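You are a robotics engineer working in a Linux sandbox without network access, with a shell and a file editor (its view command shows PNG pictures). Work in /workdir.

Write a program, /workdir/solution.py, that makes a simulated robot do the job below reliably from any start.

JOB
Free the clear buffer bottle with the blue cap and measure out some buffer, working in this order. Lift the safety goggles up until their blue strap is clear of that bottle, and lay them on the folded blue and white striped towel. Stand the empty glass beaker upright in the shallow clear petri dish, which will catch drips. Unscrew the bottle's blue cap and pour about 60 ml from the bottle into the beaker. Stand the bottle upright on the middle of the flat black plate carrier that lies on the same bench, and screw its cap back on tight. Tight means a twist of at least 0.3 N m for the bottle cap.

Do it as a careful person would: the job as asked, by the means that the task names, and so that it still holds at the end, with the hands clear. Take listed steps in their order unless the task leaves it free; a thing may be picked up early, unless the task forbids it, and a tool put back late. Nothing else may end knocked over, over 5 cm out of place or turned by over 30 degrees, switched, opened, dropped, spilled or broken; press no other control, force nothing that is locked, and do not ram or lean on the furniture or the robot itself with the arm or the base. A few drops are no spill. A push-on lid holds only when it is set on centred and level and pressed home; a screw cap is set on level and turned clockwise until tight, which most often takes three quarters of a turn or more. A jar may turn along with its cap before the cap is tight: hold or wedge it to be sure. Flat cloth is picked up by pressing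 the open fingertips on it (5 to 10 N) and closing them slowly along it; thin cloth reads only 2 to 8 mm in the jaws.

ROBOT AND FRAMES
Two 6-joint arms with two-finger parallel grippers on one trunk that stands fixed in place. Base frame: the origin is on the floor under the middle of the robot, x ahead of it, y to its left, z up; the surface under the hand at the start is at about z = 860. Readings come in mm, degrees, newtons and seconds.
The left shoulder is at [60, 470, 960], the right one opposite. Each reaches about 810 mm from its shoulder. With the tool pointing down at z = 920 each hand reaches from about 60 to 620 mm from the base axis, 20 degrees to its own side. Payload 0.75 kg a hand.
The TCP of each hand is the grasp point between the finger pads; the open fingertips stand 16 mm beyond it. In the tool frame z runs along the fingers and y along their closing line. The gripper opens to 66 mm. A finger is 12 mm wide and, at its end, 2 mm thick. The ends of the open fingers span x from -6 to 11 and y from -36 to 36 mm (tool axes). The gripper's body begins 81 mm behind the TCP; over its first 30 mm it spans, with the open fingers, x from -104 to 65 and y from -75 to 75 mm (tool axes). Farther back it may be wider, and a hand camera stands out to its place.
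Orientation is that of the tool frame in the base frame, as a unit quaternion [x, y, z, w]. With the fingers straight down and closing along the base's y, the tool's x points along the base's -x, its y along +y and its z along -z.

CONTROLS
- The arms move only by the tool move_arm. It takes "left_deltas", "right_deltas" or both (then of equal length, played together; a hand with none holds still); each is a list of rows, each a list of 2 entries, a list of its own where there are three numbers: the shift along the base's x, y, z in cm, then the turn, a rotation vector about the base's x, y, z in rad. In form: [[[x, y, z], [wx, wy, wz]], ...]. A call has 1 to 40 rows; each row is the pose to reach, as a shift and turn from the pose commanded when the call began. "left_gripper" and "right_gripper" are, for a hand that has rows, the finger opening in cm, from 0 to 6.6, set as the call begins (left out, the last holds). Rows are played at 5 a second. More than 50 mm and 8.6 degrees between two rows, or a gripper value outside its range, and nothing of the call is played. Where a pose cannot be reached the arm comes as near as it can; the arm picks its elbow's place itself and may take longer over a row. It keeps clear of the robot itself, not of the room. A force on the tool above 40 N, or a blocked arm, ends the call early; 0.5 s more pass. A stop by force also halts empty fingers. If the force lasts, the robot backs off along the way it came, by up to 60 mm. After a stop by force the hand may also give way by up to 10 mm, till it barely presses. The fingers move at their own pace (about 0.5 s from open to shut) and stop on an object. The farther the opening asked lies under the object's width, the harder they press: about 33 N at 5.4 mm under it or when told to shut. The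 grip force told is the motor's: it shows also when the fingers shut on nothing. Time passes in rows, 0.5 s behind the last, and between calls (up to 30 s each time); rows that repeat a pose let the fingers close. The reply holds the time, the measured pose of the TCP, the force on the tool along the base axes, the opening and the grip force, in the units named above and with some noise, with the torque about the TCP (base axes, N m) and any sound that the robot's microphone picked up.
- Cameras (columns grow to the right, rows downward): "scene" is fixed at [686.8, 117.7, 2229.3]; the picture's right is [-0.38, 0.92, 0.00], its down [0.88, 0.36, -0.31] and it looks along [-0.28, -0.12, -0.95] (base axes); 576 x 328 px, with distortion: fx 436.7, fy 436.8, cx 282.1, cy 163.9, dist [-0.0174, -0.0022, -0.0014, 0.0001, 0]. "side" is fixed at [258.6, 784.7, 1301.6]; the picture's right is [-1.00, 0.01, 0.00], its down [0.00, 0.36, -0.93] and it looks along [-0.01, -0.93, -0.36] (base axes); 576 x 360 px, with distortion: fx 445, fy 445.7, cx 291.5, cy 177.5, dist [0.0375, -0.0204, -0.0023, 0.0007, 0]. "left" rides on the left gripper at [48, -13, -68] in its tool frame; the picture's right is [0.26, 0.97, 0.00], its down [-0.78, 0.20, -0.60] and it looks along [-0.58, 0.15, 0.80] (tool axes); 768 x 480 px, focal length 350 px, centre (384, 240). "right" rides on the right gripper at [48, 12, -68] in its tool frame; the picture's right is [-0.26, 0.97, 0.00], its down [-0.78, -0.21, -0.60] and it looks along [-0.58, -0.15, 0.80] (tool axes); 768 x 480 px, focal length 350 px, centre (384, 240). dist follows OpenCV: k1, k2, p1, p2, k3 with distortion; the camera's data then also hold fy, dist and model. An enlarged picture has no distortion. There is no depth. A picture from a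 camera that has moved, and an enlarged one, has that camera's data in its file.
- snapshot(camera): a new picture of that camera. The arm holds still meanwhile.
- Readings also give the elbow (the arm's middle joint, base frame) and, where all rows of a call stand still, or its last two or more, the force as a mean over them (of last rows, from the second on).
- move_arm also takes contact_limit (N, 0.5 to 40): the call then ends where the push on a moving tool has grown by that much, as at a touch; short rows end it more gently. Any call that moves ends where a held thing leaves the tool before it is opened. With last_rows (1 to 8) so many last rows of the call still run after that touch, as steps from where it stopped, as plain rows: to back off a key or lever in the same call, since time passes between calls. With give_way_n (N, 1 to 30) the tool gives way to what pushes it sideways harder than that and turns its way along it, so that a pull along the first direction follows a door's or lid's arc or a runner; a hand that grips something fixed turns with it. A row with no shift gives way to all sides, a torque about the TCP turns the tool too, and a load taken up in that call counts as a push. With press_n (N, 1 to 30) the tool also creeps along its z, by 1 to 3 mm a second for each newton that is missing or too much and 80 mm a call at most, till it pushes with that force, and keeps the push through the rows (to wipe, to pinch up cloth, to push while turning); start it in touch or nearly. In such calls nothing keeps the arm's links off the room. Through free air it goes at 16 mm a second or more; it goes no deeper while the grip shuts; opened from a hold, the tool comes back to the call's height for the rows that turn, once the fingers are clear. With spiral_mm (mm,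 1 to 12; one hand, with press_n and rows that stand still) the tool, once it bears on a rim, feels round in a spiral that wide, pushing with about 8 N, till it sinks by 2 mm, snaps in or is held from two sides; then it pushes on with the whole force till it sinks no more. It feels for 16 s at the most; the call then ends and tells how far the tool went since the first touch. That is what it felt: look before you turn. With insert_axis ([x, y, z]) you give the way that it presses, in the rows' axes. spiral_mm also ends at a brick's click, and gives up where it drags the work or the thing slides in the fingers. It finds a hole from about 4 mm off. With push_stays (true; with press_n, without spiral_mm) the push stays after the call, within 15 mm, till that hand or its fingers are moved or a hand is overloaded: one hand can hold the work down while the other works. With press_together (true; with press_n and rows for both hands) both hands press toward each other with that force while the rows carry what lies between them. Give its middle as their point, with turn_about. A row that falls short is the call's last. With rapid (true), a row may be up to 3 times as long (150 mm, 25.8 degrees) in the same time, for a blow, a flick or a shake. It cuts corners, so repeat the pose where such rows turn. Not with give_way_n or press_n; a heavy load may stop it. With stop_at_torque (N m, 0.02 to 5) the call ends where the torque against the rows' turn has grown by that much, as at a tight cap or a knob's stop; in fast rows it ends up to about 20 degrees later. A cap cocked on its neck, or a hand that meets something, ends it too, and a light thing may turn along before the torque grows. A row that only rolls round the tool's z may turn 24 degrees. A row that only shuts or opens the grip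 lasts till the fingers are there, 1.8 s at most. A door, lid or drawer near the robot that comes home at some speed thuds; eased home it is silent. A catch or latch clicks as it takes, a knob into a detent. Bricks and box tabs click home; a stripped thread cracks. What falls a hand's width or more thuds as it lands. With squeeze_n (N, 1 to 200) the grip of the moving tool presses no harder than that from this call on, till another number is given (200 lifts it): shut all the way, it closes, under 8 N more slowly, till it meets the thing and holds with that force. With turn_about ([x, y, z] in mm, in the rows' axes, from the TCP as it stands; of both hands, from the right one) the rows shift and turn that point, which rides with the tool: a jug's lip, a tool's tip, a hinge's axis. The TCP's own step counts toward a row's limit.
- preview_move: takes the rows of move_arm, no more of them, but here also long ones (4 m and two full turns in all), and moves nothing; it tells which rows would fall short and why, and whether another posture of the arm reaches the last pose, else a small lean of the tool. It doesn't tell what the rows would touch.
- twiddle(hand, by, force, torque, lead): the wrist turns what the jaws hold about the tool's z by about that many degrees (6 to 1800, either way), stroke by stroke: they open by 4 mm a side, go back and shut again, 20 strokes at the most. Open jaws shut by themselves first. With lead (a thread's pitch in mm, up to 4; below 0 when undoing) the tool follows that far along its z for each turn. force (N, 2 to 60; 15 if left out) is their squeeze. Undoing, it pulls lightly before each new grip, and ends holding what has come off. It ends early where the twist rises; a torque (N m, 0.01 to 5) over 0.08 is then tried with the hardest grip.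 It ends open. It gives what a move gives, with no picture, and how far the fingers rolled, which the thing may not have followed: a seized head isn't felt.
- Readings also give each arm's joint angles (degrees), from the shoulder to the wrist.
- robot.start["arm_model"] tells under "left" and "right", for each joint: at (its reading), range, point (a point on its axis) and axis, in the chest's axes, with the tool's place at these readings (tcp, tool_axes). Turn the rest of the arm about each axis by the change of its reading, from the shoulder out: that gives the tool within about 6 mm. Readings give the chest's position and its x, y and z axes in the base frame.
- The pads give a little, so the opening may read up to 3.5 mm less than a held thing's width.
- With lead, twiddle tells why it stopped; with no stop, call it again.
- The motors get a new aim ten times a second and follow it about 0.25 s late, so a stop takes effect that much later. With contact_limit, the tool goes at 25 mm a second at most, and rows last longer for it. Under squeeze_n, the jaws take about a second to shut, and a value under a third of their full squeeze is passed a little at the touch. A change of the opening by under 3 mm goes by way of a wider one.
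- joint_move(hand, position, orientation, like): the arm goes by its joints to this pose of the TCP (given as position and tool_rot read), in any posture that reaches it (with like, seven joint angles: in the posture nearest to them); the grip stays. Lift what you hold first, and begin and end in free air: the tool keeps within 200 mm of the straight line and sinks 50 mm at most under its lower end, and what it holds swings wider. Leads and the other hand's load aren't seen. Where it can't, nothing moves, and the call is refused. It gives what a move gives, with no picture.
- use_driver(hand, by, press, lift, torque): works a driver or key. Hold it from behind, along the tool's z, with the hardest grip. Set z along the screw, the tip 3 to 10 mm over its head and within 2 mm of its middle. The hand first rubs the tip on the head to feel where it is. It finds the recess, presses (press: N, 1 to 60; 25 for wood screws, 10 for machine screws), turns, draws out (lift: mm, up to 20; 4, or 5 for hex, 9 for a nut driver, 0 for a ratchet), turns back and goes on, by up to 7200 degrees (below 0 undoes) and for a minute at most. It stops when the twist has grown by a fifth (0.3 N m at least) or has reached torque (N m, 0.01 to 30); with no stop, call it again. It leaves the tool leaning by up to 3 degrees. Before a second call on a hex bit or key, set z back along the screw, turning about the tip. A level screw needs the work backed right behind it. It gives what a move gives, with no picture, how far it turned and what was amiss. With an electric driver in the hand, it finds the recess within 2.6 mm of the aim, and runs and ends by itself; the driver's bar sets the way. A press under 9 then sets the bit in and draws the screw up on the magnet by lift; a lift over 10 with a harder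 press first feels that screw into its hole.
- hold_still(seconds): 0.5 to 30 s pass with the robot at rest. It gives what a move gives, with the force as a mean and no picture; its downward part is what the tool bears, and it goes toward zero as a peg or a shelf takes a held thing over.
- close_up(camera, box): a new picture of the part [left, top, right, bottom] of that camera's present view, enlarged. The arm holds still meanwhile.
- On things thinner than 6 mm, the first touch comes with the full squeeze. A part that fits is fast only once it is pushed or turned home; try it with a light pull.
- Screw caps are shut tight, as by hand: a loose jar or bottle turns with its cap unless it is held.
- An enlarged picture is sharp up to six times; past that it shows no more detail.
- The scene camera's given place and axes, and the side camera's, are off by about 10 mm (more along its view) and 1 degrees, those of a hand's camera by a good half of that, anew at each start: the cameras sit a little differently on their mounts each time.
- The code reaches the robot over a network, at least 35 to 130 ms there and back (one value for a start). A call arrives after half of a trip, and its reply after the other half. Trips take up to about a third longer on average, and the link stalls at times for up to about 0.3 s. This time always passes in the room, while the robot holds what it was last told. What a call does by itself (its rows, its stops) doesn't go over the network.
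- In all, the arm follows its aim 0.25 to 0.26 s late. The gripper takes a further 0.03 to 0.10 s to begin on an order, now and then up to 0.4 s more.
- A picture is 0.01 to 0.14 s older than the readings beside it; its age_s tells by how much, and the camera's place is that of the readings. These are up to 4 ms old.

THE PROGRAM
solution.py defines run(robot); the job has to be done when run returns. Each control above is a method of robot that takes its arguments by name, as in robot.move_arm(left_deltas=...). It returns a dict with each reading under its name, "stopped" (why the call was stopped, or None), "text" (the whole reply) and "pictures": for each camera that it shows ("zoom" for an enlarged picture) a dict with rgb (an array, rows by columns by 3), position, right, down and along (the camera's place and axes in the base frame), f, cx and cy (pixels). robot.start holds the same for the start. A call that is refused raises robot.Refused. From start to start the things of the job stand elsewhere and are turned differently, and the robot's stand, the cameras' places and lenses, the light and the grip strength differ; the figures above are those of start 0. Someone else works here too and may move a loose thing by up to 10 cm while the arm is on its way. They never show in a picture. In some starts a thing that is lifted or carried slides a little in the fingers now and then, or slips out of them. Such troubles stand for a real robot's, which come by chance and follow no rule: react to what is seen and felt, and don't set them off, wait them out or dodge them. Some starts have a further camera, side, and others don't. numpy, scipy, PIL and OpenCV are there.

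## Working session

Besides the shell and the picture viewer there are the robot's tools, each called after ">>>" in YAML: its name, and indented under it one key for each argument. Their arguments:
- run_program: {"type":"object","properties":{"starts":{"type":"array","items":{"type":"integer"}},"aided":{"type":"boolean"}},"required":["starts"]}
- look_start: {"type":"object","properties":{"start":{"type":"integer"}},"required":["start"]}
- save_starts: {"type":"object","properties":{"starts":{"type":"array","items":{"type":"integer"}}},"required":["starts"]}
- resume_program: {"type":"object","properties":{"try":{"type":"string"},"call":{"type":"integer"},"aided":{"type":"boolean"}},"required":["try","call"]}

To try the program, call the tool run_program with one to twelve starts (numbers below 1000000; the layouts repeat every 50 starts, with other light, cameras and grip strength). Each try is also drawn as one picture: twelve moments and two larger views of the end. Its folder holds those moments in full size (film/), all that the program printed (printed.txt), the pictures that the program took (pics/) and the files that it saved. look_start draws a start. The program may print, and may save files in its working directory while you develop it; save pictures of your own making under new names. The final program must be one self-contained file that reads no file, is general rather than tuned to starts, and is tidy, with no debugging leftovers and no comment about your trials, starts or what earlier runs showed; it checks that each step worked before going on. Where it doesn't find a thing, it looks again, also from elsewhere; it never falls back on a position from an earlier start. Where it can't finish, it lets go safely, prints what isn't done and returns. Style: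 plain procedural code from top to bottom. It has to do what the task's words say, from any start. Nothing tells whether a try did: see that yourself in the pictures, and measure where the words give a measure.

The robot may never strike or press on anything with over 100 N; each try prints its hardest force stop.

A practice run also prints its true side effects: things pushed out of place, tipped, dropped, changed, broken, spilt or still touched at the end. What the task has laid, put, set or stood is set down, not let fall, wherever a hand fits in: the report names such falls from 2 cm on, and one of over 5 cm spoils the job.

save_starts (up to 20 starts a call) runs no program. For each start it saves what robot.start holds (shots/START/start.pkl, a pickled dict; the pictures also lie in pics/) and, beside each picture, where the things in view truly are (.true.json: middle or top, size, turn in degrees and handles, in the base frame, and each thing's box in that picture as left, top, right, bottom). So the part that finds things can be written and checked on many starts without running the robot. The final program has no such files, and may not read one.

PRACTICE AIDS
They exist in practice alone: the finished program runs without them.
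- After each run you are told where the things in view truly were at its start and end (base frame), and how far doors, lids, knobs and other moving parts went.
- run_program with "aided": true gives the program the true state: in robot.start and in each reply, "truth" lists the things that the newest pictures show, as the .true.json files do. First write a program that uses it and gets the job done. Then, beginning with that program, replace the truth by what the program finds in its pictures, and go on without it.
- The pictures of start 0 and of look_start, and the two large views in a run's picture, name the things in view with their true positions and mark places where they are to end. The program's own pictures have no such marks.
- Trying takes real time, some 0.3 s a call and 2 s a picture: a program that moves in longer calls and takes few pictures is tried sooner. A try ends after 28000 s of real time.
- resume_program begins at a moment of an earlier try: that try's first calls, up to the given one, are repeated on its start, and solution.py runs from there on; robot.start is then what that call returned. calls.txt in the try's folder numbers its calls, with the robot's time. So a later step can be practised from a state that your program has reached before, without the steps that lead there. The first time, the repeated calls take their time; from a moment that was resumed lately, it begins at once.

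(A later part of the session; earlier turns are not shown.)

```bash
cd /workdir && wc -l src/*.py dev/*.py && cat dev/mk.sh && cat src/a_arm.py src/b_move.py
```

```text
   184 src/a_arm.py
   123 src/b_move.py
   165 src/b_plan.py
   108 src/c_cam.py
   174 src/d_cal.py
   217 src/e_see.py
   566 src/f_job.py
    99 dev/ba0.py
    62 dev/ba1.py
    41 dev/boxfit.py
    16 dev/cal2.py
    49 dev/cal3.py
     3 dev/cal4.py
    20 dev/cal5.py
     4 dev/cams.py
    17 dev/chk0.py
    12 dev/crop.py
   112 dev/dbg.py
    22 dev/exp1.py
    15 dev/exp10.py
    25 dev/exp11.py
    32 dev/exp12.py
    15 dev/exp13.py
    25 dev/exp14.py
    13 dev/exp15.py
     2 dev/exp16.py
    34 dev/exp2.py
    14 dev/exp3.py
    27 dev/exp4.py
    22 dev/exp5.py
    17 dev/exp6.py
    20 dev/exp7.py
    14 dev/exp8.py
    17 dev/exp9.py
     2 dev/exp_tmp.py
    56 dev/fake.py
    22 dev/fing0.py
    16 dev/fr0.py
    17 dev/fr1.py
    27 dev/fr2.py
    14 dev/intr.py
    19 dev/kin.py
    11 dev/lay.py
     4 dev/lay2.py
    59 dev/lib0.py
    12 dev/model0.py
    33 dev/model1.py
    15 dev/mont.py
    21 dev/off.py
    20 dev/p1.py
    14 dev/p2.py
     6 dev/p3.py
    16 dev/p4.py
    20 dev/ph.py
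    19 dev/plot.py
    10 dev/reach.py
    22 dev/summ.py
    11 dev/v1.py
    11 dev/v10.py
     6 dev/v11.py
    27 dev/v2.py
    20 dev/v3.py
    26 dev/v4.py
    18 dev/v5.py
    28 dev/v6.py
    18 dev/v7.py
    11 dev/v8.py
     6 dev/v9.py
    19 dev/vis0.py
     6 dev/x.py
  2948 total
# mk.sh steps [run tag] [extra file]
cd /workdir
if [ -n "$2" ]; then
echo "def run(robot):
    restore(robot,'$2','$3'); guarded($1)" > dev/exp_tmp.py; grep -h "MARK $3" runs/$2/debug.txt
else
echo "def run(robot):
    begin(robot); guarded($1)" > dev/exp_tmp.py
fi
bash dev/build.sh $4 dev/exp_tmp.py; python3 -m pyflakes solution.py 2>/dev/null | grep undefined
import itertools

import cv2
import numpy as np
from scipy import fft
from scipy.spatial.distance import cdist
from scipy.spatial.transform import Rotation

# Lengths are in mm, in the base frame. A pose is a pair (position, rotation matrix).
BENCH = 860.0
WORKSPACE = np.array([[150.0, -620.0], [800.0, 620.0]])
UP = np.array([0.0, 0.0, 1.0])
HANDS = ("left", "right")
SHOULDER = {"left": np.array([60.0, 470.0, 960.0]), "right": np.array([60.0, -470.0, 960.0])}
UPPER_ARM = np.array([60.0, 0.0, 300.0])
FOREARM, HAND_LENGTH = 300.0, 200.0
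JOINT_LOW = np.radians([-175, -104, 14, -175, -105, -175])
JOINT_HIGH = np.radians([175, 70, 160, 175, 126, 175])
FRICTION = np.radians([0.2, 1.05, 0.42, 0.15, 0.2, 0.2])  # how far a command leads a moving joint
STIFFNESS = np.array([130, 180, 450, 45, 120, 20]) * 1000.0  # N mm per rad
SAG = np.radians([0, 0.5, 0.6, 0, 0, 0])

now = {}  # the robot and its newest readings
aim = {}  # for each hand, the motor angles last commanded
lead = {}  # how far that command leads the joints for their friction
droop = {}  # and how far beyond that it lies from their true angles in free air
things = {}  # the pose of each thing's foot where it last stood
held = {}  # for each hand that holds a thing, its name and its pose in the tool frame
model = {}  # the joints' offsets and the true places of shoulders and cameras


class Trouble(Exception):
    """A step did not work."""


# ---------------------------------------------------------------- geometry

def rot(vector):
    return cv2.Rodrigues(np.asarray(vector, float))[0]


def rotvec(matrix):
    return Rotation.from_matrix(matrix).as_rotvec()


def rot_y(angle):
    c, s = np.cos(angle), np.sin(angle)
    return np.array([[c, 0, s], [0, 1, 0], [-s, 0, c]])


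def rot_z(angle):
    c, s = np.cos(angle), np.sin(angle)
    return np.array([[c, -s, 0], [s, c, 0], [0, 0, 1]])


def length(vector):
    return float(np.linalg.norm(vector))


def unit(vector):
    return np.asarray(vector, float) / length(vector)


def degrees_between(a, b):
    return float(np.degrees(np.arccos(np.clip((np.sum(a * b) - 1) / 2, -1, 1))))


def heading(vector):
    return float(np.degrees(np.arctan2(vector[1], vector[0])))


def level(degrees):
    return rot_z(np.radians(degrees))[:, 0]


def at(point, z):
    return np.array([point[0], point[1], z], float)


def tool(towards, pitch, roll=0.0):
    """Fingers pointing to a heading, raised by pitch from straight down, and rolled."""
    return rot_z(np.radians(towards)) @ rot_y(np.radians(180 - pitch)) @ rot_z(np.radians(roll))


def compose(a, b):
    return a[0] + a[1] @ b[0], a[1] @ b[1]


def inverse(a):
    return -a[1].T @ a[0], a[1].T


def place(pose, points):
    return np.asarray(points, float) @ pose[1].T + pose[0]


def shifted(pose, shift):
    return pose[0] + shift, pose[1]


def turned(pose, point, vector):
    turn = rot(vector)
    return point + turn @ (pose[0] - point), turn @ pose[1]


# ---------------------------------------------------------------- kinematics

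def links(shoulder, q):
    """The elbow, the wrist and the tool's pose."""
    upper = shoulder[1] @ rot_z(q[0]) @ rot_y(q[1])
    elbow = shoulder[0] + upper @ UPPER_ARM
    fore = upper @ rot_y(q[2])
    wrist = elbow + fore[:, 2] * FOREARM
    axes = fore @ rot_z(q[3]) @ rot_y(q[4]) @ rot_z(q[5])
    return elbow, wrist, (wrist + axes[:, 2] * HAND_LENGTH, axes)


def forward(hand, q):
    return links(model[hand, "shoulder"], q)[2]


def as_told(hand, motor):
    """The pose that the robot itself reckons from motor angles."""
    return links((SHOULDER[hand], np.eye(3)), motor)[2]


def postures(hand, pose):
    """The elbow-up joint angles that reach a pose."""
    position, axes = compose(inverse(model[hand, "shoulder"]), pose)
    wrist = position - axes[:, 2] * HAND_LENGTH
    upper, crook = length(UPPER_ARM), np.arctan2(UPPER_ARM[0], UPPER_ARM[2])
    cosine = (wrist @ wrist - upper ** 2 - FOREARM ** 2) / (2 * upper * FOREARM)
    if abs(cosine) > 1:
        return []
    bend = np.arccos(cosine)
    lean = np.arctan2(np.hypot(*wrist[:2]), wrist[2])
    lean -= np.arctan2(FOREARM * np.sin(bend), upper + FOREARM * cosine)
    swing = np.arctan2(wrist[1], wrist[0])
    m = (rot_z(swing) @ rot_y(lean + bend)).T @ axes
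    found = [np.array([swing, lean - crook, bend + crook, np.arctan2(s * m[1, 2], s * m[0, 2]),
                       s * np.arccos(np.clip(m[2, 2], -1, 1)), np.arctan2(s * m[2, 1], -s * m[2, 0])])
             for s in (1, -1)]
    return [q for q in found if joint_room(hand, q) > 0]


def joint_room(hand, q):
    """Degrees left to the nearest joint end."""
    motor = q - model[hand, "offset"]
    return float(np.degrees(min((motor - JOINT_LOW).min(), (JOINT_HIGH - motor).min())))


def nearest_posture(hand, pose, q):
    return min(postures(hand, pose), key=lambda other: np.abs(other - q).sum(), default=None)


def motor_signs(hand):
    side = -1 if hand == "left" else 1
    return np.array([side, 1, 1, side, 1, side])


def motor_angles(hand):
    return np.radians(np.delete(now[hand + "_joint angles"], 2)) * motor_signs(hand)


def joints(hand):
    return motor_angles(hand) + model[hand, "offset"]


def reading(hand):
    return np.array(now[hand + "_position"]), Rotation.from_quat(now[hand + "_tool_rot"]).as_matrix()


def rounding(hand, pose):
    """A pose of the robot's telling, relative to the one that its rounded joint angles give."""
    return compose(inverse(as_told(hand, motor_angles(hand))), pose)


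def pose_of(hand):
    return compose(forward(hand, joints(hand)), rounding(hand, reading(hand)))


def gap(hand):
    return now[hand + "_finger_gap"]



# ---------------------------------------------------------------- motion

def call(control, **arguments):
    reply = getattr(now["robot"], control)(**arguments)
    now.update({key: value for key, value in reply.items() if key.startswith(HANDS) or key == "time"})
    return reply


def set_aim(hand, motor):
    """Take note of a command that the robot has set by itself."""
    aim[hand], droop[hand] = motor, -SAG - model[hand, "offset"]
    lead[hand] = np.clip(motor - joints(hand) - droop[hand], -FRICTION, FRICTION)


def swing(hand, q):
    """Let the robot go to a posture by its joints."""
    motor = q - model[hand, "offset"]
    position, axes = as_told(hand, motor)
    call("joint_move", hand=hand, position=position.tolist(), orientation=Rotation.from_matrix(axes).as_quat().tolist(),
         like=np.insert(np.degrees(motor * motor_signs(hand)), 2, 0).tolist())
    set_aim(hand, motor)


def give(hand, q, force):
    """How far the soft joints must be commanded beyond a posture for the tool to push with a force."""
    here = forward(hand, q)[0]
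    return np.array([(forward(hand, q + step)[0] - here) @ force for step in 1e-4 * np.eye(6)]) / 1e-4 / STIFFNESS


def command(hand, motors, **options):
    """Play motor angles as rows. Returns why the arm stopped early, or None."""
    poses = [as_told(hand, aim[hand])]
    for motor in motors:
        poses += between(poses[-1], as_told(hand, motor), 48, 8.3)
    poses.append(poses[-1])
    for first in range(0, len(poses) - 1, 40):
        origin = poses[first]
        rows = [[((pose[0] - origin[0]) / 10).tolist(), rotvec(pose[1] @ origin[1].T).tolist()]
                for pose in poses[first + 1:first + 41]]
        stopped = call("move_arm", **{hand + "_deltas": rows}, **options)["stopped"]
        if stopped:
            set_aim(hand, motor_angles(hand) - SAG)
            return stopped
    aim[hand] = motors[-1]
    return None


def play(hand, path, push=None, **options):
    """Run through true joint angles: in free air, or in touch while pushing with a force. Returns why it stopped."""
    start, motors = joints(hand), []
    for before, q in zip([start] + path, path):
        lead[hand] = np.clip(lead[hand] + 12 * (q - before), -FRICTION, FRICTION)
        motors.append(q + droop[hand] + lead[hand] + (0 if push is None else give(hand, q, push)))
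    stopped = command(hand, motors, **options)
    if push is None and not stopped:
        stuck = np.abs(joints(hand) - start) < np.radians(0.15)
        lead[hand] = np.clip(lead[hand] + stuck * (path[-1] - joints(hand)), -FRICTION, FRICTION)
        droop[hand] = aim[hand] - joints(hand) - lead[hand]
    return stopped


def rest(hand, push=0 * UP):
    """Command the place where the arm is, so that it neither springs nor creeps away."""
    lead[hand] = 0 * FRICTION
    play(hand, [joints(hand)], push)


def between(a, b, step, turn):
    """Poses on the straight way from a to b, without a."""
    vector = rotvec(b[1] @ a[1].T)
    count = int(max(1, np.ceil(length(b[0] - a[0]) / step), np.ceil(np.degrees(length(vector)) / turn)))
    return [(a[0] + (b[0] - a[0]) * k / count, rot(vector * k / count) @ a[1]) for k in range(1, count + 1)]


def track(hand, poses, q, step, turn):
    """Joint angles that go straight from q through poses without a jump, or None."""
    path = []
    for a, b in zip([forward(hand, q)] + poses, poses):
        for pose in between(a, b, step, turn):
            following = nearest_posture(hand, pose, q)
            if following is None or np.abs(following - q).max() > 0.6:
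                return None
            q = following
            path.append(q)
    return path


def joint_line(hand, a, b, step=36.0, turn=7.0):
    """Joint angles on the even way from a to b, without a, close enough to be rows."""
    poses = [forward(hand, a + (b - a) * k / 6) for k in range(7)]
    longest = max(max(length(p[0] - n[0]) / step, degrees_between(p[1], n[1]) / turn)
                  for p, n in zip(poses, poses[1:]))
    count = int(max(1, np.ceil(6 * longest), np.ceil(np.degrees(np.abs(b - a).max()) / (1.5 * turn))))
    return [a + (b - a) * k / count for k in range(1, count + 1)]


def glide(hand, poses, step=15.0, turn=4.0, **options):
    """Move straight through true poses. Returns why the arm stopped early, or None."""
    path = track(hand, poses, joints(hand), step, turn)
    if path is None:
        raise Trouble(f"the {hand} arm cannot follow a straight way")
    return play(hand, path, **options)


def slide(hand, *poses, **options):
    stopped = glide(hand, list(poses), **options)
    if stopped:
        raise Trouble(f"the {hand} arm was {stopped}")


def approach(hand, pose, back):
    """Come to a pose from a direction in ever slower legs, each of which makes up for the last one's miss."""
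    for distance, step in ((22, 12), (8, 5), (0, 3)):
        if (pose_of(hand)[0] - pose[0]) @ unit(back) > distance + 4 or distance == 0:
            slide(hand, shifted(pose, distance * unit(back)), step=step)


def grip(hand, opening, **options):
    still = [[[0, 0, 0], [0, 0, 0]]] * 3
    call("move_arm", **{hand + "_deltas": still, hand + "_gripper": opening / 10}, **options)
    return gap(hand)
```

```bash
cd /workdir && cat src/b_plan.py src/c_cam.py src/d_cal.py
```

```text
# ---------------------------------------------------------------- keeping clear

# Balls (x, y, z, radius) in the tool frame: of a finger, with y outward from the jaw's face, and of the hand.
FINGER_BALLS = np.array([[4, 3, 10, 6], [2, 6, -6, 10], [0, 11, -28, 17], [0, 16, -55, 22]], float)
FINGERS = 2 * len(FINGER_BALLS)
HAND_BALLS = np.array([[0, y, -92, 24] for y in (-55, -20, 20, 55)] + [
    [48, 0, -82, 20], [-80, 0, -105, 27], [-80, 0, -130, 27], [-40, 0, -105, 22], [0, 0, -125, 36], [0, 0, -165, 32]])
# Upright posts (x, y, radius, height) that make up each thing.
POSTS = {
    "bottle": [(0, 0, 32, 110), (0, 0, 22, 152)],
    "cap": [(0, 0, 21, 16)],
    "beaker": [(0, 0, 37, 96)],
    "dish": [(0, 0, 44, 14)],
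    "towel": [(0, 0, 85, 17)],
    "carrier": [(x, y, 35, 30) for x in (-48, 4, 56) for y in (-29, 29)],
    "goggles": [(x, side * y, radius, height) for side in (-1, 1) for x, y, radius, height in (
        (-59, 12, 22, 76), (-48, 42, 22, 76), (-26, 66, 8, 58), (-8, 76, 5, 50), (10, 79, 4, 44), (31, 78, 4, 38),
        (49, 69, 4, 32), (64, 54, 4, 26), (72, 34, 4, 22), (77, 12, 4, 20))],
}
# Shifts by which a way through the air may dodge, the least first.
DODGES = sorted(np.array(list(itertools.product((0, -70, -140, 70), (0, -90, 90), (0, 45, 100, 170)))), key=length)


def other_hand(hand):
    return HANDS[hand == "left"]


def parked(hand, bend=1):
    """A posture out of everything's way, with the wrist bent down (1) or up (-1)."""
    return np.radians([64 if hand == "left" else -64, -26, 96, 0, 110 if bend > 0 else -25, 0])


def arm_balls(hand, q, opening):
    """Rows of (x, y, z, radius): first the fingers', then those of hand and arm."""
    elbow, wrist, pose = links(model[hand, "shoulder"], q)
    local = [finger(FINGER_BALLS[:, :3], side, opening) for side in (-1, 1)] + [HAND_BALLS[:, :3]]
    arm = [np.linspace(wrist, elbow, 8), np.linspace(elbow, SHOULDER[hand], 8)[1:4]]
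    radii = np.r_[FINGER_BALLS[:, 3], FINGER_BALLS[:, 3], HAND_BALLS[:, 3], [33] * 11]
    return np.c_[np.vstack([place(pose, np.vstack(local))] + arm), radii]


def ball_gap(a, b):
    return (cdist(a[:, :3], b[:, :3]) - a[:, 3:] - b[:, 3]).min()


def skin(name):
    """Points on a thing's outside, in its own frame."""
    return np.array([at((x, y) + radius * level(angle)[:2], z) for x, y, radius, height in POSTS[name]
                     for angle in np.linspace(0, 360, radius // 3 + 1, endpoint=False)
                     for z in np.linspace(0, height, height // 25 + 2)])


SKINS = {name: skin(name) for name in POSTS}


def where(name):
    for hand, (load, hold) in held.items():
        if load == name:
            return compose(pose_of(hand), hold)
    return things[name]


def clearance(hand, path, opening, load, touching=(), beside=None):
    """The least distance of an arm on a path, and of its load, from all else; fingers and load may touch some things."""
    balls = np.array([arm_balls(hand, q, opening) for q in path])
    body = balls[:, FINGERS:].reshape(-1, 4)
    balls = balls.reshape(-1, 4)
    if load and load[1]:
        points = np.vstack([place(compose(forward(hand, q), load[1]), SKINS[load[0]]) for q in path])
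        balls = np.vstack([balls, np.c_[points, np.zeros(len(points))]])

    def from_post(part, foot, radius, height):
        sideways = np.hypot(part[:, 0] - foot[0], part[:, 1] - foot[1]) - radius
        return (np.maximum(sideways, part[:, 2] - foot[2] - height) - part[:, 3]).min()

    least = [from_post(body if touching else balls, BENCH * UP, np.inf, 0), from_post(balls, SHOULDER[hand], 95, 0),
             (now["back edge"] - balls[:, 0] - balls[:, 3]).min()]
    for name in set(things) - {load and load[0]}:
        pose = where(name)
        least += [from_post(body if name in touching else balls, place(pose, [x, y, 0]), radius, height)
                  for x, y, radius, height in POSTS[name]]
    others = arm_balls(other_hand(hand), joints(other_hand(hand)) if beside is None else beside, gap(other_hand(hand)))
    return min(least + [ball_gap(balls, others)])


def ease(hand, path):
    """From 0 to 1, how far a path stays from the joints' ends, the wrist's dead centre and a straight arm."""
    angles = np.degrees(path)
    return min((min(joint_room(hand, q) for q in path) - 2) / 12, (np.abs(angles[:, 4]).min() - 8) / 12,
               (angles[:, 2].min() - 34) / 28, 1)


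def ranked(hand, ways, opening, load=None, touching=(), beside=None):
    """The ways (lists of poses, the preferred first) that an arm can take, as (merit, way, path), the best first."""
    ways, found = list(ways), []
    for number, way in enumerate(ways):
        bend = -1 if hand == "left" and way[0][1][2, 2] > -0.6 else 1
        for q in postures(hand, way[0]):
            path = q[4] * bend > 0 and track(hand, way, q, 25, 10)
            if path and ease(hand, path) > 0:
                room = min(ease(hand, path), clearance(hand, path, opening, load, touching, beside) / 22)
                if room > 0:
                    found.append((room * (1 - 0.4 * number / len(ways)), way, path))
    return sorted(found, key=lambda entry: -entry[0])


def route(hand, goal):
    """Postures by which the arm gets to a goal posture through free air, or None."""
    start, load = joints(hand), held.get(hand)

    def room(stops):
        path = [q for a, b in zip([start] + stops, stops) for q in joint_line(hand, a, b, 25, 10)]
        if load and load[0] in ("bottle", "beaker"):
            lean = max(np.arccos(min((forward(hand, q)[1] @ load[1][1])[2, 2], 1)) for q in path)
            if lean > np.radians(35):
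                return -np.inf
        return clearance(hand, path, gap(hand), load)

    def dodged(q, dodge):
        found = nearest_posture(hand, shifted(forward(hand, q), dodge), q)
        usable = found is not None and np.abs(found - q).max() < 1.2 and found[4] * np.sign(q[4]) > 0.15
        return found if usable else q

    def detours():
        tucked_start, tucked_goal = (np.r_[q[0], parked(hand, q[4])[1:]] for q in (start, goal))
        yield []
        for dodge in DODGES:
            first, middle, last = (dodged(q, dodge) for q in (start, (start + goal) / 2, goal))
            yield from ([middle], [first], [last], [first, last], [first, tucked_start], [tucked_goal, last])

    enough, best = min(28, 0.9 * clearance(hand, [start, goal], gap(hand), load)), (-np.inf, None)
    for stops in detours():
        best = max(best, (room(stops + [goal]), stops + [goal]), key=lambda entry: entry[0])
        if best[0] >= enough:
            break
    return best[1] if best[0] >= min(5, enough) else None


def go_to(hand, goal):
    """Go to a posture by the joints. Returns whether there is a free way."""
    if goal[4] * joints(hand)[4] < 0:
        if not go_to(hand, parked(hand, -goal[4])):
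            return False
        swing(hand, parked(hand, goal[4]))
    stops, step = route(hand, goal), 22 if hand in held else 36
    for stop in stops or []:
        if play(hand, joint_line(hand, joints(hand), stop, step, step / 5)):
            raise Trouble(f"the {hand} arm was stopped on its way")
    return stops is not None


def go_to_best(hand, entries):
    """Go to the beginning of the best of the ranked ways that can be got to, and return that way."""
    for _, way, path in entries[:8]:
        if go_to(hand, path[0]):
            return way
    raise Trouble(f"the {hand} arm finds no free way")


def park(hand):
    goal = parked(hand, joints(hand)[4])
    if np.abs(joints(hand) - goal).max() > 0.1:
        go_to_best(hand, [(1, None, [goal])])

# ---------------------------------------------------------------- cameras

# A finger's tip edge, a point on each silhouette edge that leaves it, and its hull, as
# (x, distance outward from the jaw's face, z) in the tool frame.
TIP_OUTLINE = np.array([[12.5, 9.6, -3], [8.6, 1.4, 15.9], [8.6, 0.1, 15.9], [-1.2, 0.1, 15.9], [-13.4, 3.2, -20]])
FINGER_HULL = np.array([[9, 0, 16], [-1.5, 0, 16], [9, 2, 16], [-1.5, 2, 16], [-28, 6, -62], [-28, 30, -62],
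                        [27, 5, -45], [27, 28, -45], [30, 5, -55], [30, 28, -55], [25, 5, -66], [25, 30, -66]], float)


def finger(points, side, opening):
    return (points + [0, opening / 2, 0]) * [1, side, 1]


def told_pose(picture):
    axes = np.stack([picture["right"], picture["down"], picture["along"]], 1)
    return np.array(picture["position"], float), Rotation.from_matrix(axes).as_matrix()


def make_view(camera, picture):
    view = dict(picture, camera=camera, told=told_pose(picture))
    if camera in HANDS:
        tool_pose = compose(view["told"], inverse(model[camera, "told camera"]))
        view.update(motor=motor_angles(camera), gap=gap(camera), told=rounding(camera, tool_pose))
    view["pose"] = true_camera(view, model)
    view["clear"] = past_arms(view)
    return view


def true_camera(view, guess):
    camera, carrier = view["camera"], view["told"]
    if camera in HANDS:
        carrier = compose(links(guess[camera, "shoulder"], view["motor"] + guess[camera, "offset"])[2], carrier)
    return compose(carrier, guess[camera, "camera"])


def snapshot(camera):
    return make_view(camera, call("snapshot", camera=camera)["pictures"][camera])


def project(view, points, pose=None):
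    """Pixel places (column, row) of points; those behind the camera land far outside."""
    local = place(inverse(pose or view["pose"]), points)
    x, y = np.moveaxis(local[..., :2] / np.maximum(local[..., 2:], 1e-3), -1, 0)
    if "dist" in view:
        k1, k2, p1, p2, k3 = view["dist"]
        r = np.minimum(x * x + y * y, 2.0)
        gain = 1 + r * (k1 + r * (k2 + r * k3))
        x, y = x * gain + 2 * p1 * x * y + p2 * (r + 2 * x * x), y * gain + p1 * (r + 2 * y * y) + 2 * p2 * x * y
    pixels = np.stack([view["cx"] + view["f"] * x, view["cy"] + view.get("fy", view["f"]) * y], -1)
    return np.clip(pixels - 0.5, -3e4, 3e4)


def sample(image, pixels):
    flat = pixels.reshape(pixels.shape[0], -1, 2).astype(np.float32)
    values = cv2.remap(image, flat, None, cv2.INTER_LINEAR)
    return values.reshape(pixels.shape[:-1] + image.shape[2:])


def close_up(camera, centre, radius):
    """An enlarged view of a ball of space."""
    whole = now["whole", camera]
    if camera in HANDS:
        whole = dict(whole, pose=compose(pose_of(camera), model[camera, "camera"]))
    height, width = whole["rgb"].shape[:2]
    depth = max(place(inverse(whole["pose"]), centre)[2], 1.0)
    half = np.clip(radius * whole["f"] / depth, height / 12, height / 2) * np.array([width / height, 1])
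    middle = np.clip(project(whole, centre), half, [width, height] - half)
    box = np.round(np.r_[middle - half, middle + half]).astype(int).tolist()
    return make_view(camera, call("close_up", camera=camera, box=box)["pictures"]["zoom"])


def past_fingers(view, margin):
    """Where a hand camera's own fingers, grown by a margin in pixels, do not hide the room."""
    clear = np.ones(view["rgb"].shape[:2], np.uint8)
    if view["camera"] in HANDS:
        for side in (-1, 1):
            pixels = project(view, finger(FINGER_HULL, side, view["gap"]), model[view["camera"], "camera"])
            hull = cv2.convexHull(np.round(pixels).astype(np.int32))
            cv2.fillConvexPoly(clear, hull, 0)
            cv2.polylines(clear, [hull], True, 0, int(2 * margin + 1))
    return clear > 0


def past_arms(view):
    """Where a view is hidden neither by its own fingers nor by another arm."""
    clear = cv2.erode(past_fingers(view, 6).astype(np.float32), np.ones((5, 5)), borderValue=0)
    for hand in set(HANDS) - {view["camera"]}:
        for ball in arm_balls(hand, joints(hand), gap(hand)):
            depth = place(inverse(view["pose"]), ball[:3])[2]
            if depth > 2 * ball[3]:
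                centre = np.round(project(view, ball[:3])).astype(int).tolist()
                cv2.circle(clear, centre, int((ball[3] + 7) * view["f"] / depth), 0, -1)
    return clear


def blur(image, sigma):
    return cv2.GaussianBlur(np.asarray(image, np.float32), (0, 0), sigma)


def log_grey(view, sigma=0.7):
    return np.log(blur(view["rgb"] @ np.full(3, 1 / 3, np.float32), sigma) + 8)


def grid(low, high, cell, z):
    x, y = np.meshgrid(np.arange(low[0], high[0], cell), np.arange(low[1], high[1], cell), indexing="ij")
    return np.stack([x, y, np.full(x.shape, z)], -1)



# ---------------------------------------------------------------- calibration

# For the left hand (mirrored for the right): TCP, heading, pitch and roll of each survey view.
SURVEY = [((330, 330, 1110), -25, 0, 0), ((420, 230, 1080), -35, -10, -70), ((330, 130, 1090), -50, 0, 10),
          ((400, -40, 1090), -60, 42, 165), ((300, 20, 1080), -25, 40, 150), ((370, 230, 1080), -75, 45, 100),
          ((300, 330, 1070), 15, 40, 140), ((380, 400, 1090), -10, 0, 60)]
# Expected errors: per arm its joints, its camera's place and turn, its shoulder's place and lean; the scene camera.
SPREAD = np.array([1, 1, 1, 2.5, 2.5, 2.5, 5, 5, 8, 0.7, 0.7, 0.7, 3, 3, 3, 0.35, 0.35] * 2 + [8, 8, 16, 1, 1, 1])
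PATCH = 15
# Grid cell, search range in cells, patches per pair of views, margin round the fingers, outlier scales.
MATCH_PASSES = [(2.5, 32, 50, 25, (40, 40, 15, 6, 3, 3)), (2.5, 16, 40, 12, (10, 5, 2, 2)), (1.5, 16, 80, 8, (3, 2, 1, 1))]


def model_from(x):
    guess = {("scene", "camera"): (x[-6:-3], rot(np.radians(x[-3:])))}
    for hand, part in zip(HANDS, x[:-6].reshape(2, -1)):
        guess[hand, "offset"] = np.radians(part[:6])
        guess[hand, "camera"] = compose(model[hand, "told camera"], (part[6:9], rot(np.radians(part[9:12]))))
        guess[hand, "shoulder"] = SHOULDER[hand] + part[12:15], rot(np.radians([*part[15:], 0]))
    return guess


def bench_pattern(view, cell, margin):
    """The bench's mottling as a view sees it, laid flat, where it is usable, and how well that fills each patch."""
    points = grid(*WORKSPACE, cell, BENCH)
    red, green, blue = cv2.split(view["rgb"].astype(np.float32))
    high, low = np.maximum(np.maximum(red, green), blue), np.minimum(np.minimum(red, green), blue)
    plain = past_fingers(view, margin) & (high - low < 0.25 * high + 8) & (high < 235)
    pixels = project(view, points)
    ray = points - view["pose"][0]
    footprint = (ray @ view["pose"][1][:, 2]) ** 2 / view["f"] / np.abs(ray[..., 2])
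    usable = ((sample(plain.astype(np.float32), pixels) > 0.99) & (footprint < 4)).astype(np.float32)
    flat = sample(log_grey(view), pixels)

    def smooth(image, mm):
        return blur(image * usable, mm / cell) / (blur(usable, mm / cell) + 1e-6)

    edges = np.abs(smooth(flat, 1.0) - smooth(flat, 3.0)) > 0.055
    usable *= cv2.dilate(edges.astype(np.uint8), np.ones((int(10 / cell) | 1,) * 2)) == 0
    pattern = smooth(flat, 1.1 * cell) - smooth(flat, 6 * cell)
    pattern = np.clip(pattern / (np.sqrt(smooth(pattern ** 2, 18)) + 0.006), -2, 2) * usable
    cover = cv2.blur(usable, (2 * PATCH + 1,) * 2, borderType=cv2.BORDER_CONSTANT)
    return pattern, usable, cover[PATCH:-PATCH:PATCH, PATCH:-PATCH:PATCH]


def match_patterns(a, b, search, most):
    """Grid places in pattern a and their likes in pattern b, as rows of (i, j, i, j)."""
    size, found = 2 * PATCH + 1, []
    corners = np.argwhere((a[2] > 0.6) & (b[2] > 0.5)) * PATCH
    wide = np.pad(b[0], search)
    for i, j in np.random.default_rng(search).permutation(corners)[:most]:
        patch, mask = (image[i:i + size, j:j + size] for image in a[:2])
        window, own = wide[i:i + 2 * search + size, j:j + 2 * search + size], float((patch ** 2).sum())
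        energy = np.maximum(cv2.matchTemplate(window ** 2, mask, cv2.TM_CCORR), 0.4 * own)
        score = cv2.matchTemplate(window, patch, cv2.TM_CCORR) / np.sqrt(energy * own + 1e-6)
        u, v = np.unravel_index(score.argmax(), score.shape)
        if score[u, v] > 0.65 and 0 < min(u, v) and max(u, v) < 2 * search:
            di, dj = peak_shift(score[u - 1:u + 2, v]), peak_shift(score[u, v - 1:v + 2])
            found.append([i, j, i + u + di - search, j + v + dj - search])
    found = np.array(found, np.float32).reshape(-1, 4) + PATCH
    if len(found) < 5:
        return found[:0]
    warp, agree = cv2.estimateAffine2D(found[:, :2].copy(), found[:, 2:].copy(), ransacReprojThreshold=1.8)
    if warp is None or agree.sum() < 5 or np.abs(warp[:, :2] - np.eye(2)).max() > 0.25:
        return found[:0]
    return found[agree[:, 0] > 0]


def peak_shift(three):
    return float((three[2] - three[0]) / (2 * max(2 * three[1] - three[0] - three[2], 1e-9)))


def find_fingertips(hand, views):
    """Pixel places of both tips: their outline is the one edge that stays put in all views."""
    slopes = [np.clip(np.stack(np.gradient(log_grey(view, 1.0))[::-1], -1), -0.1, 0.1) for view in views]
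    slope, view, tips = np.mean(slopes, 0), views[0], []
    shifts = np.stack(np.meshgrid(*[np.arange(-36, 36.1, 0.5)] * 2), -1).reshape(-1, 2)
    for side in (-1, 1):
        outline = project(view, finger(TIP_OUTLINE, side, view["gap"]), model[hand, "camera"])
        score = 0
        for a, b in (outline[0:2], outline[2:4], outline[3:5]):
            outward = -side * unit([b[1] - a[1], a[0] - b[0]])
            along = a + (b - a) * np.linspace(0.08, 0.92, 14)[:, None]
            score = score + sample(slope @ outward.astype(np.float32), along + shifts[:, None]).mean(1)
        tips.append(outline[2] + shifts[score.argmax()])
    return np.array(tips)


def fit_model(x, views, index, rays, tips, softness):
    """The errors of joints and mounts under which matched rays meet on the bench, and how far apart they stay."""
    sharpness = np.array([1.0 if view["camera"] in HANDS else 0.3 for view in views])[index]
    hand_views = {view["camera"]: view for view in views if view["camera"] in HANDS}

    def apart(guess):
        positions, axes = (np.array(part)[index] for part in zip(*[true_camera(view, guess) for view in views]))
        way = np.einsum("nkij,nkj->nki", axes, rays)
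        way *= (BENCH - positions[..., 2:]) / way[..., 2:]
        reach = np.linalg.norm(np.linalg.norm(way, axis=2) * sharpness, axis=1, keepdims=True)
        return np.diff((positions + way)[..., :2], axis=1)[:, 0] * 500 / reach

    def errors(x):
        guess = model_from(x)
        tip_errors = [project(view, finger(TIP_OUTLINE[2], side, view["gap"]), guess[hand, "camera"]) - tip
                      for hand, view in hand_views.items() for side, tip in zip((-1, 1), tips[hand])]
        return np.r_[(apart(guess) * weight).ravel(), 2 * np.ravel(tip_errors), x / SPREAD]

    for scale in softness:
        distance = np.linalg.norm(apart(model_from(x)), axis=1, keepdims=True)
        weight = 0.5 / np.sqrt(1 + (distance / scale) ** 2) / max(1, scale / 2)
        error = errors(x)
        slopes = np.stack([errors(x + step) - error for step in np.diag(SPREAD) * 1e-3], 1)
        x = x - np.linalg.lstsq(slopes, error, rcond=None)[0] * SPREAD * 1e-3
    return x, np.linalg.norm(apart(model_from(x)), axis=1)


def calibrate(views):
    """Find the joints' offsets and the cameras' true mounts. Returns whether the views agree."""
    x = np.zeros(len(SPREAD))
    for cell, search, most, margin, softness in MATCH_PASSES:
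        patterns = [bench_pattern(view, cell, margin) for view in views]
        index, rays = [], []
        for a, b in itertools.combinations(range(len(views)), 2):
            if views[a]["camera"] in HANDS or views[b]["camera"] in HANDS:
                for found in match_patterns(patterns[a], patterns[b], search, most):
                    index.append([a, b])
                    rays.append([place(inverse(views[k]["pose"]), at(WORKSPACE[0] + cell * part, BENCH))
                                 for k, part in ((a, found[:2]), (b, found[2:]))])
        if len(index) < 30:
            return False
        tips = {hand: find_fingertips(hand, [view for view in views if view["camera"] == hand]) for hand in HANDS}
        x, apart = fit_model(x, views, np.array(index), np.array(rays), tips, softness)
        model.update(model_from(x))
        for view in views:
            view["pose"] = true_camera(view, model)
        DEBUG('cal', cell, search, len(index), np.percentile(apart, [50, 75, 90]).round(2), x.round(1))
    now["whole", "scene"]["pose"] = true_camera(now["whole", "scene"], model)
    cameras = np.array([view["camera"] for view in views])[np.array(index)[apart < 2]]
    shared = [np.sum((cameras == a).any(1) & (cameras == b).any(1))
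              for a, b in itertools.combinations(HANDS + ("scene",), 2)]
    DEBUG('shared', shared)
    return np.median(apart) < 1.5 and sorted(shared)[1] > 25


def begin(robot):
    for table in (now, things, held):
        table.clear()
    now.update({key: value for key, value in robot.start.items() if key.startswith(HANDS)}, robot=robot)
    for hand in HANDS:
        model[hand, "told camera"] = compose(inverse(reading(hand)), told_pose(robot.start["pictures"][hand]))
    model.update(model_from(np.zeros(len(SPREAD))))
    for hand in HANDS:
        set_aim(hand, motor_angles(hand))
    for camera in HANDS + ("scene",):
        now["whole", camera] = make_view(camera, robot.start["pictures"][camera])


def survey(shift):
    """Show the bench to each hand's camera from several sides, then to the scene camera with the arms away."""
    views = []
    swing("right", parked("right"))
    for hand, side in zip(HANDS, (1, -1)):
        for position, towards, pitch, roll in SURVEY:
            pose = (position + shift) * [1, side, 1], tool(side * towards, pitch, side * roll)
            swing(hand, nearest_posture(hand, pose, np.radians([0, 0, 90, 0, 90, 0])))
            call("hold_still", seconds=0.5)
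            views.append(snapshot(hand))
        swing(hand, parked(hand))
    return views + overview()


def overview():
    return [close_up("scene", np.array([440, y, BENCH]), 220) for y in (-250, 0, 250)]
```

```bash
cd /workdir && cat src/e_see.py
```

```text
# ---------------------------------------------------------------- finding things

def blueness(view, sigma=0.7):
    red, _, blue = cv2.split(blur(view["rgb"], sigma))
    return np.log((blue + 12) / (red + 12))


def curve(height, corners, measure=log_grey):
    """A level edge of a thing: its height over the thing's foot and what shows it, and its points as complex numbers."""
    corners = np.array([complex(*corner) for corner in corners])
    run = np.r_[0, np.cumsum(np.abs(np.diff(corners)))]
    return (height, measure), np.interp(np.arange(0, run[-1], 0.5), run, corners)


def ring(height, radius, measure=log_grey, centre=(0, 0)):
    return curve(height, [centre + radius * level(angle)[:2] for angle in range(0, 361, 4)], measure)


def mirrored(*curves):
    return [(layer, side) for layer, points in curves for side in (points, points.conj())]


# The things' edges in their own frames. The goggles' x points to the strap, the carrier's away from its screws.
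SHAPES = {
    "bottle": [ring(150.7, 20.6, blueness)],
    "cap": [ring(15.3, 20.7, blueness), ring(15.3, 20.6), ring(0.5, 20.8, blueness)],
    "collar": [ring(131.5, 20.8, blueness), ring(131.5, 17.8, blueness)],
    "beaker": [ring(93.5, 34.6), ring(93.5, 34.0), ring(0, 22.2), ring(0, 27.2)],
    "rim": [ring(93.5, 34.6), ring(93.5, 34.0)],
    "dish": [ring(12.5, 43.0), ring(0, 33.0), ring(0, 37.4)],
    "carrier": [ring(25, 4, centre=(-50, 25)), ring(25, 4, centre=(-50, -25))] + mirrored(
        curve(23, [(-66, 0), (-66, 45), (66, 45), (66, 0)]),
        curve(20, [(-79, 0), (-79, 52), (-70, 61), (79, 61), (88, 52), (88, 0)]),
        curve(22, [(-35, 52), (-73, 52), (-73, 30)]), curve(22, [(35, 52), (73, 52), (73, 30)])),
    "goggles": mirrored(
        curve(19, [(78, 0), (77, 18), (73, 36), (68, 49)], blueness),
        curve(28, [(68, 49), (65, 55), (50, 70), (41, 75)], blueness),
        curve(40, [(41, 75), (31, 79), (10, 80), (-6, 78)], blueness),
        curve(72, [(-80, 0), (-77, 23), (-68, 45), (-60, 57)]),
        curve(72, [(-39, 0), (-38, 13), (-35, 26), (-30, 40), (-22, 55)])),
}


def laid_flat(view, points, measure):
    """An image made from a view, as it lies on a level grid of points, and the weight that each cell deserves."""
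    ray = points - view["pose"][0]
    footprint = (ray @ view["pose"][1][:, 2]) ** 2 / view["f"] / np.maximum(np.abs(ray[..., 2]), 1)
    pixels = project(view, points)
    weight = sample(view["clear"], pixels) / (1 + (footprint / 1.2) ** 4)
    finest = np.percentile(footprint[weight > 0], 30) if weight.any() else 1.0
    sigma = np.clip(0.4 * (points[1, 0, 0] - points[0, 0, 0]) / finest, 0.5, 4)
    return sample(measure(view, sigma), pixels), weight.astype(np.float32)


def edge_field(views, points, measure):
    """How clearly the views agree on an edge in each cell, as a phasor at twice its angle, and where they see."""
    cell = points[1, 0, 0] - points[0, 0, 0]
    total, seen = 0, 0
    for view in views:
        flat, weight = laid_flat(view, points, measure)
        dx, dy = np.gradient(flat, cell)
        dx2, dy2, dxy = (blur(part, max(0.7, 0.6 / cell)) for part in (dx * dx, dy * dy, dx * dy))
        total = total + weight * (dx2 - dy2 + 2j * dxy) / (dx2 + dy2 + (0.04 / max(cell, 1)) ** 2)
        seen = seen + weight
    return np.array([total / np.maximum(seen, 0.1), np.minimum(seen / 0.1, 1)], np.complex64)


def stamp(curves, yaw, cell, half):
    """The edge field that curves would make, and the cells that they cover."""
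    image = np.zeros((2, 2 * half + 1, 2 * half + 1), np.complex64)
    for points in curves:
        points = points * np.exp(1j * np.radians(yaw)) / cell
        cells = np.round(points.real).astype(int) + half, np.round(points.imag).astype(int) + half
        np.add.at(image[0], cells, -np.exp(2j * np.angle(np.gradient(points))))
        np.add.at(image[1], cells, 1)
    return image


def match_shape(views, shape, low, high, floor, cell, yaws, taken=()):
    """The best fit of a shape whose middle lies between two corners, off places taken: its score, middle and yaw."""
    half = int(max(np.abs(points).max() for _, points in shape) / cell) + 2
    count = sum(len(points) for _, points in shape)
    plane = grid(low - half * cell, high + half * cell, cell, floor)
    size = [fft.next_fast_len(side) for side in plane.shape[:2]]
    spectra = {(height, measure): fft.fft2(edge_field(views, plane + height * UP, measure), size)
               for height, measure in dict(shape)}
    middles = plane[half:-half, half:-half, :2]
    free = np.all([np.linalg.norm(middles - point[:2], axis=2) > 62 for point in taken], 0)
    fits = []
    for yaw in yaws:
        product = sum(spectrum * fft.fft2(stamp([points for other, points in shape if other == layer],
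                                                yaw, cell, half), size).conj() for layer, spectrum in spectra.items())
        agree, seen = fft.ifft2(product).real[:, :plane.shape[0] - 2 * half, :plane.shape[1] - 2 * half]
        score = np.pad(free * agree / np.maximum(seen, 0.6 * count), 1, "edge")
        i, j = np.array(np.unravel_index(score[1:-1, 1:-1].argmax(), agree.shape)) + 1
        index = np.array([i + peak_shift(score[i - 1:i + 2, j]), j + peak_shift(score[i, j - 1:j + 2])]) - 1
        fits.append((float(score[i, j]), at(low + cell * index, floor), float(yaw)))
    return max(fits, key=lambda fit: fit[0])


def find_shape(name, views, low, high, floor=BENCH, taken=()):
    """A rough search between two corners, then a fine one."""
    shape, is_round = SHAPES[name], name not in ("carrier", "goggles")
    _, middle, yaw = match_shape(views, shape, low, high, floor, 1.25 if is_round else 2.0,
                                 [0] if is_round else range(0, 360, 4), taken)
    return match_shape(views, shape, middle[:2] - 6, middle[:2] + 6, floor, 0.5,
                       [0] if is_round else yaw + np.arange(-3, 4))


def find_towel(views, low, high):
    """The patch where blue and white stripes alternate: its share of a towel's area, middle and yaw."""
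    cell = 2.0
    points = grid(low - 120, high + 120, cell, BENCH + 16)
    flats = [laid_flat(view, points, blueness) for view in views]
    flat = sum(image * weight for image, weight in flats) / (sum(weight for _, weight in flats) + 1e-3)
    disc = cv2.getStructuringElement(cv2.MORPH_ELLIPSE, (17, 17))
    blue = (flat > np.median(flat) + 0.2).astype(np.uint8)
    stripes = blue - cv2.morphologyEx(blue, cv2.MORPH_OPEN, disc)
    stripes = cv2.morphologyEx(stripes, cv2.MORPH_OPEN, np.ones((3, 3)))
    patch = cv2.morphologyEx(cv2.morphologyEx(stripes, cv2.MORPH_CLOSE, disc), cv2.MORPH_OPEN, disc)
    outlines = cv2.findContours(patch, cv2.RETR_EXTERNAL, cv2.CHAIN_APPROX_SIMPLE)[0]
    if not outlines:
        return 0.0, at(low, BENCH), 0.0
    outline = max(outlines, key=cv2.contourArea)
    (j, i), _, angle = cv2.minAreaRect(outline)
    return cv2.contourArea(outline) * cell ** 2 / 155 ** 2, at(points[0, 0, :2] + cell * np.array([i, j]), BENCH), -angle


LEAST_SCORES = {"bottle": 0.6, "dish": 0.57, "beaker": 0.55, "carrier": 0.6, "goggles": 0.55, "towel": 0.6}


def locate(name, views, low, high, floor=BENCH):
    """Find a thing between two corners and take note of its pose. Returns whether it is there."""
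    if name == "towel":
        score, middle, yaw = find_towel(views, low, high)
    else:
        rivals = ("bottle", "dish") if name == "beaker" and (high - low).max() > 60 else ()
        shape = "rim" if name == "beaker" and floor != BENCH else name
        score, middle, yaw = find_shape(shape, views, low, high, floor, [things[n][0] for n in rivals if n in things])
    DEBUG('locate', name, round(score, 2), middle, yaw, [v['camera'] for v in views], 'true', true_place(name))
    if score >= LEAST_SCORES[name]:
        things[name] = middle, rot_z(np.radians(yaw))
    return score >= LEAST_SCORES[name]


def look(name, *hands):
    """Look at a thing afresh, first where it was and then round about."""
    foot = things[name][0]
    own, size = [snapshot(hand) for hand in hands], np.abs(SKINS[name]).max()
    for reach in (12, 125):
        views = own + [close_up("scene", foot + SKINS[name][:, 2].max() / 2 * UP, size + reach)]
        keep('look', (name, views, foot, foot[2]))
        if locate(name, views, foot[:2] - reach, foot[:2] + reach, foot[2]):
            if reach > 12 or np.abs(things[name][0] - foot)[:2].max() < 10:
                return
    raise Trouble(f"the {name} is not to be seen")


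def search(names):
    """Look for things all over the bench: from above, and if need be with the hands' cameras."""
    views = overview()
    missing = [name for name in names if not locate(name, views, *WORKSPACE)]
    for hand, side in zip(HANDS, (1, -1)):
        if missing and hand not in held:
            for position, towards, pitch, roll in SURVEY[:3]:
                pose = np.array(position) * [1, side, 1], tool(side * towards, pitch, side * roll)
                swing(hand, nearest_posture(hand, pose, parked(hand)))
                call("hold_still", seconds=0.5)
                views.append(snapshot(hand))
            swing(hand, parked(hand))
            missing = [name for name in missing if not locate(name, views, *WORKSPACE)]
    if missing:
        raise Trouble("not found: " + ", ".join(missing))


def clutter():
    """Points on the outlines of the bright things on the bench, the bottle left out."""
    points, views = grid(*WORKSPACE, 4, BENCH + 10), overview()
    flats = [laid_flat(view, points, log_grey) for view in views]
    seen = sum(weight for _, weight in flats)
    flat = sum(image * weight for image, weight in flats) / (seen + 1e-6)
    three = np.ones((3, 3))
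    lightest, darkest = cv2.dilate(flat, three), cv2.erode(flat, three)
    outlines = (lightest - darkest > 0.35) & (lightest > np.median(flat[seen > 0]) + 0.45) & (cv2.erode(seen, three) > 0)
    points = points[outlines]
    eye, foot = views[0]["pose"][0], things["bottle"][0]
    shadow = [eye + (foot + z * UP - eye) * (eye[2] - BENCH) / (eye[2] - BENCH - z) for z in (0, 50, 100, 150)]
    return points[cdist(points, shadow).min(1) > 46]


def cap_in_hand(view, hold):
    """The cap's pose in the tool frame, from its outline in the hand's own view, and how well that fits."""
    camera, middle = model["right", "camera"], place(hold, 8 * UP)
    near = heading(place(inverse(hold), camera[0]))
    arc = np.array([level(near + turn) for turn in np.linspace(-66, 66, 14)])
    sides = np.array([level(near + side * 76) for side in (-1, 1) for _ in range(7)])
    # The near edges of top and bottom, their far edges, the wall's upper end and its sides; and the way out of each.
    edges = np.array([20.3 * arc + 7.8 * UP, 20.7 * arc - 7.8 * UP, 7.8 * UP - 20.3 * arc, -7.8 * UP - 20.7 * arc,
                      21 * arc + 6.5 * UP, 21 * sides + np.outer(np.tile(np.linspace(-6, 5, 7), 2), UP)])
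    outward = np.array([[UP] * 14, [-UP] * 14] * 2 + [[UP] * 14, sides])
    best = np.zeros(4)
    for width, steps, counts in ((0.9, (1.3, 1.2, 1.3, 4), (7, 1, 7, 8)), (0.35, (0.4, 0.4, 0.4, 1), (4, 2, 4, 5))):
        colours = np.dstack([log_grey(view, 2.5 * width), 2 * blueness(view, 2.5 * width)])
        tries = best + steps * np.array(list(itertools.product(*[range(-count, count + 1) for count in counts])))
        axes = Rotation.from_euler("y", tries[:, 3:], degrees=True).as_matrix() @ hold[1]
        inner, outer = (sample(colours, project(view, np.einsum("nij,ekj->neki", axes, edges + step * outward)
                                                + (middle + tries[:, :3])[:, None, None], camera))
                        for step in (-width, width))
        clear = np.tanh(np.linalg.norm(inner - outer, axis=3) / 0.5).mean(2)
        eye = np.sum((camera[0] - middle - tries[:, :3]) * axes[:, :, 2], 1)
        rims = np.where(np.c_[eye > 8, eye < -8], clear[:, 2:4], clear[:, :2])
        blue = np.clip(inner[:, 1::4, :, 1] / 0.4, 0, 1).mean((1, 2))
        scores = (rims.sum(1) + clear[:, 4] / 2 + 1.5 * clear[:, 5]) / 4 * blue
        best = tries[scores.argmax()]
    return shifted(turned(hold, middle, np.radians([0, best[3], 0])), best[:3]), scores.max()
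```

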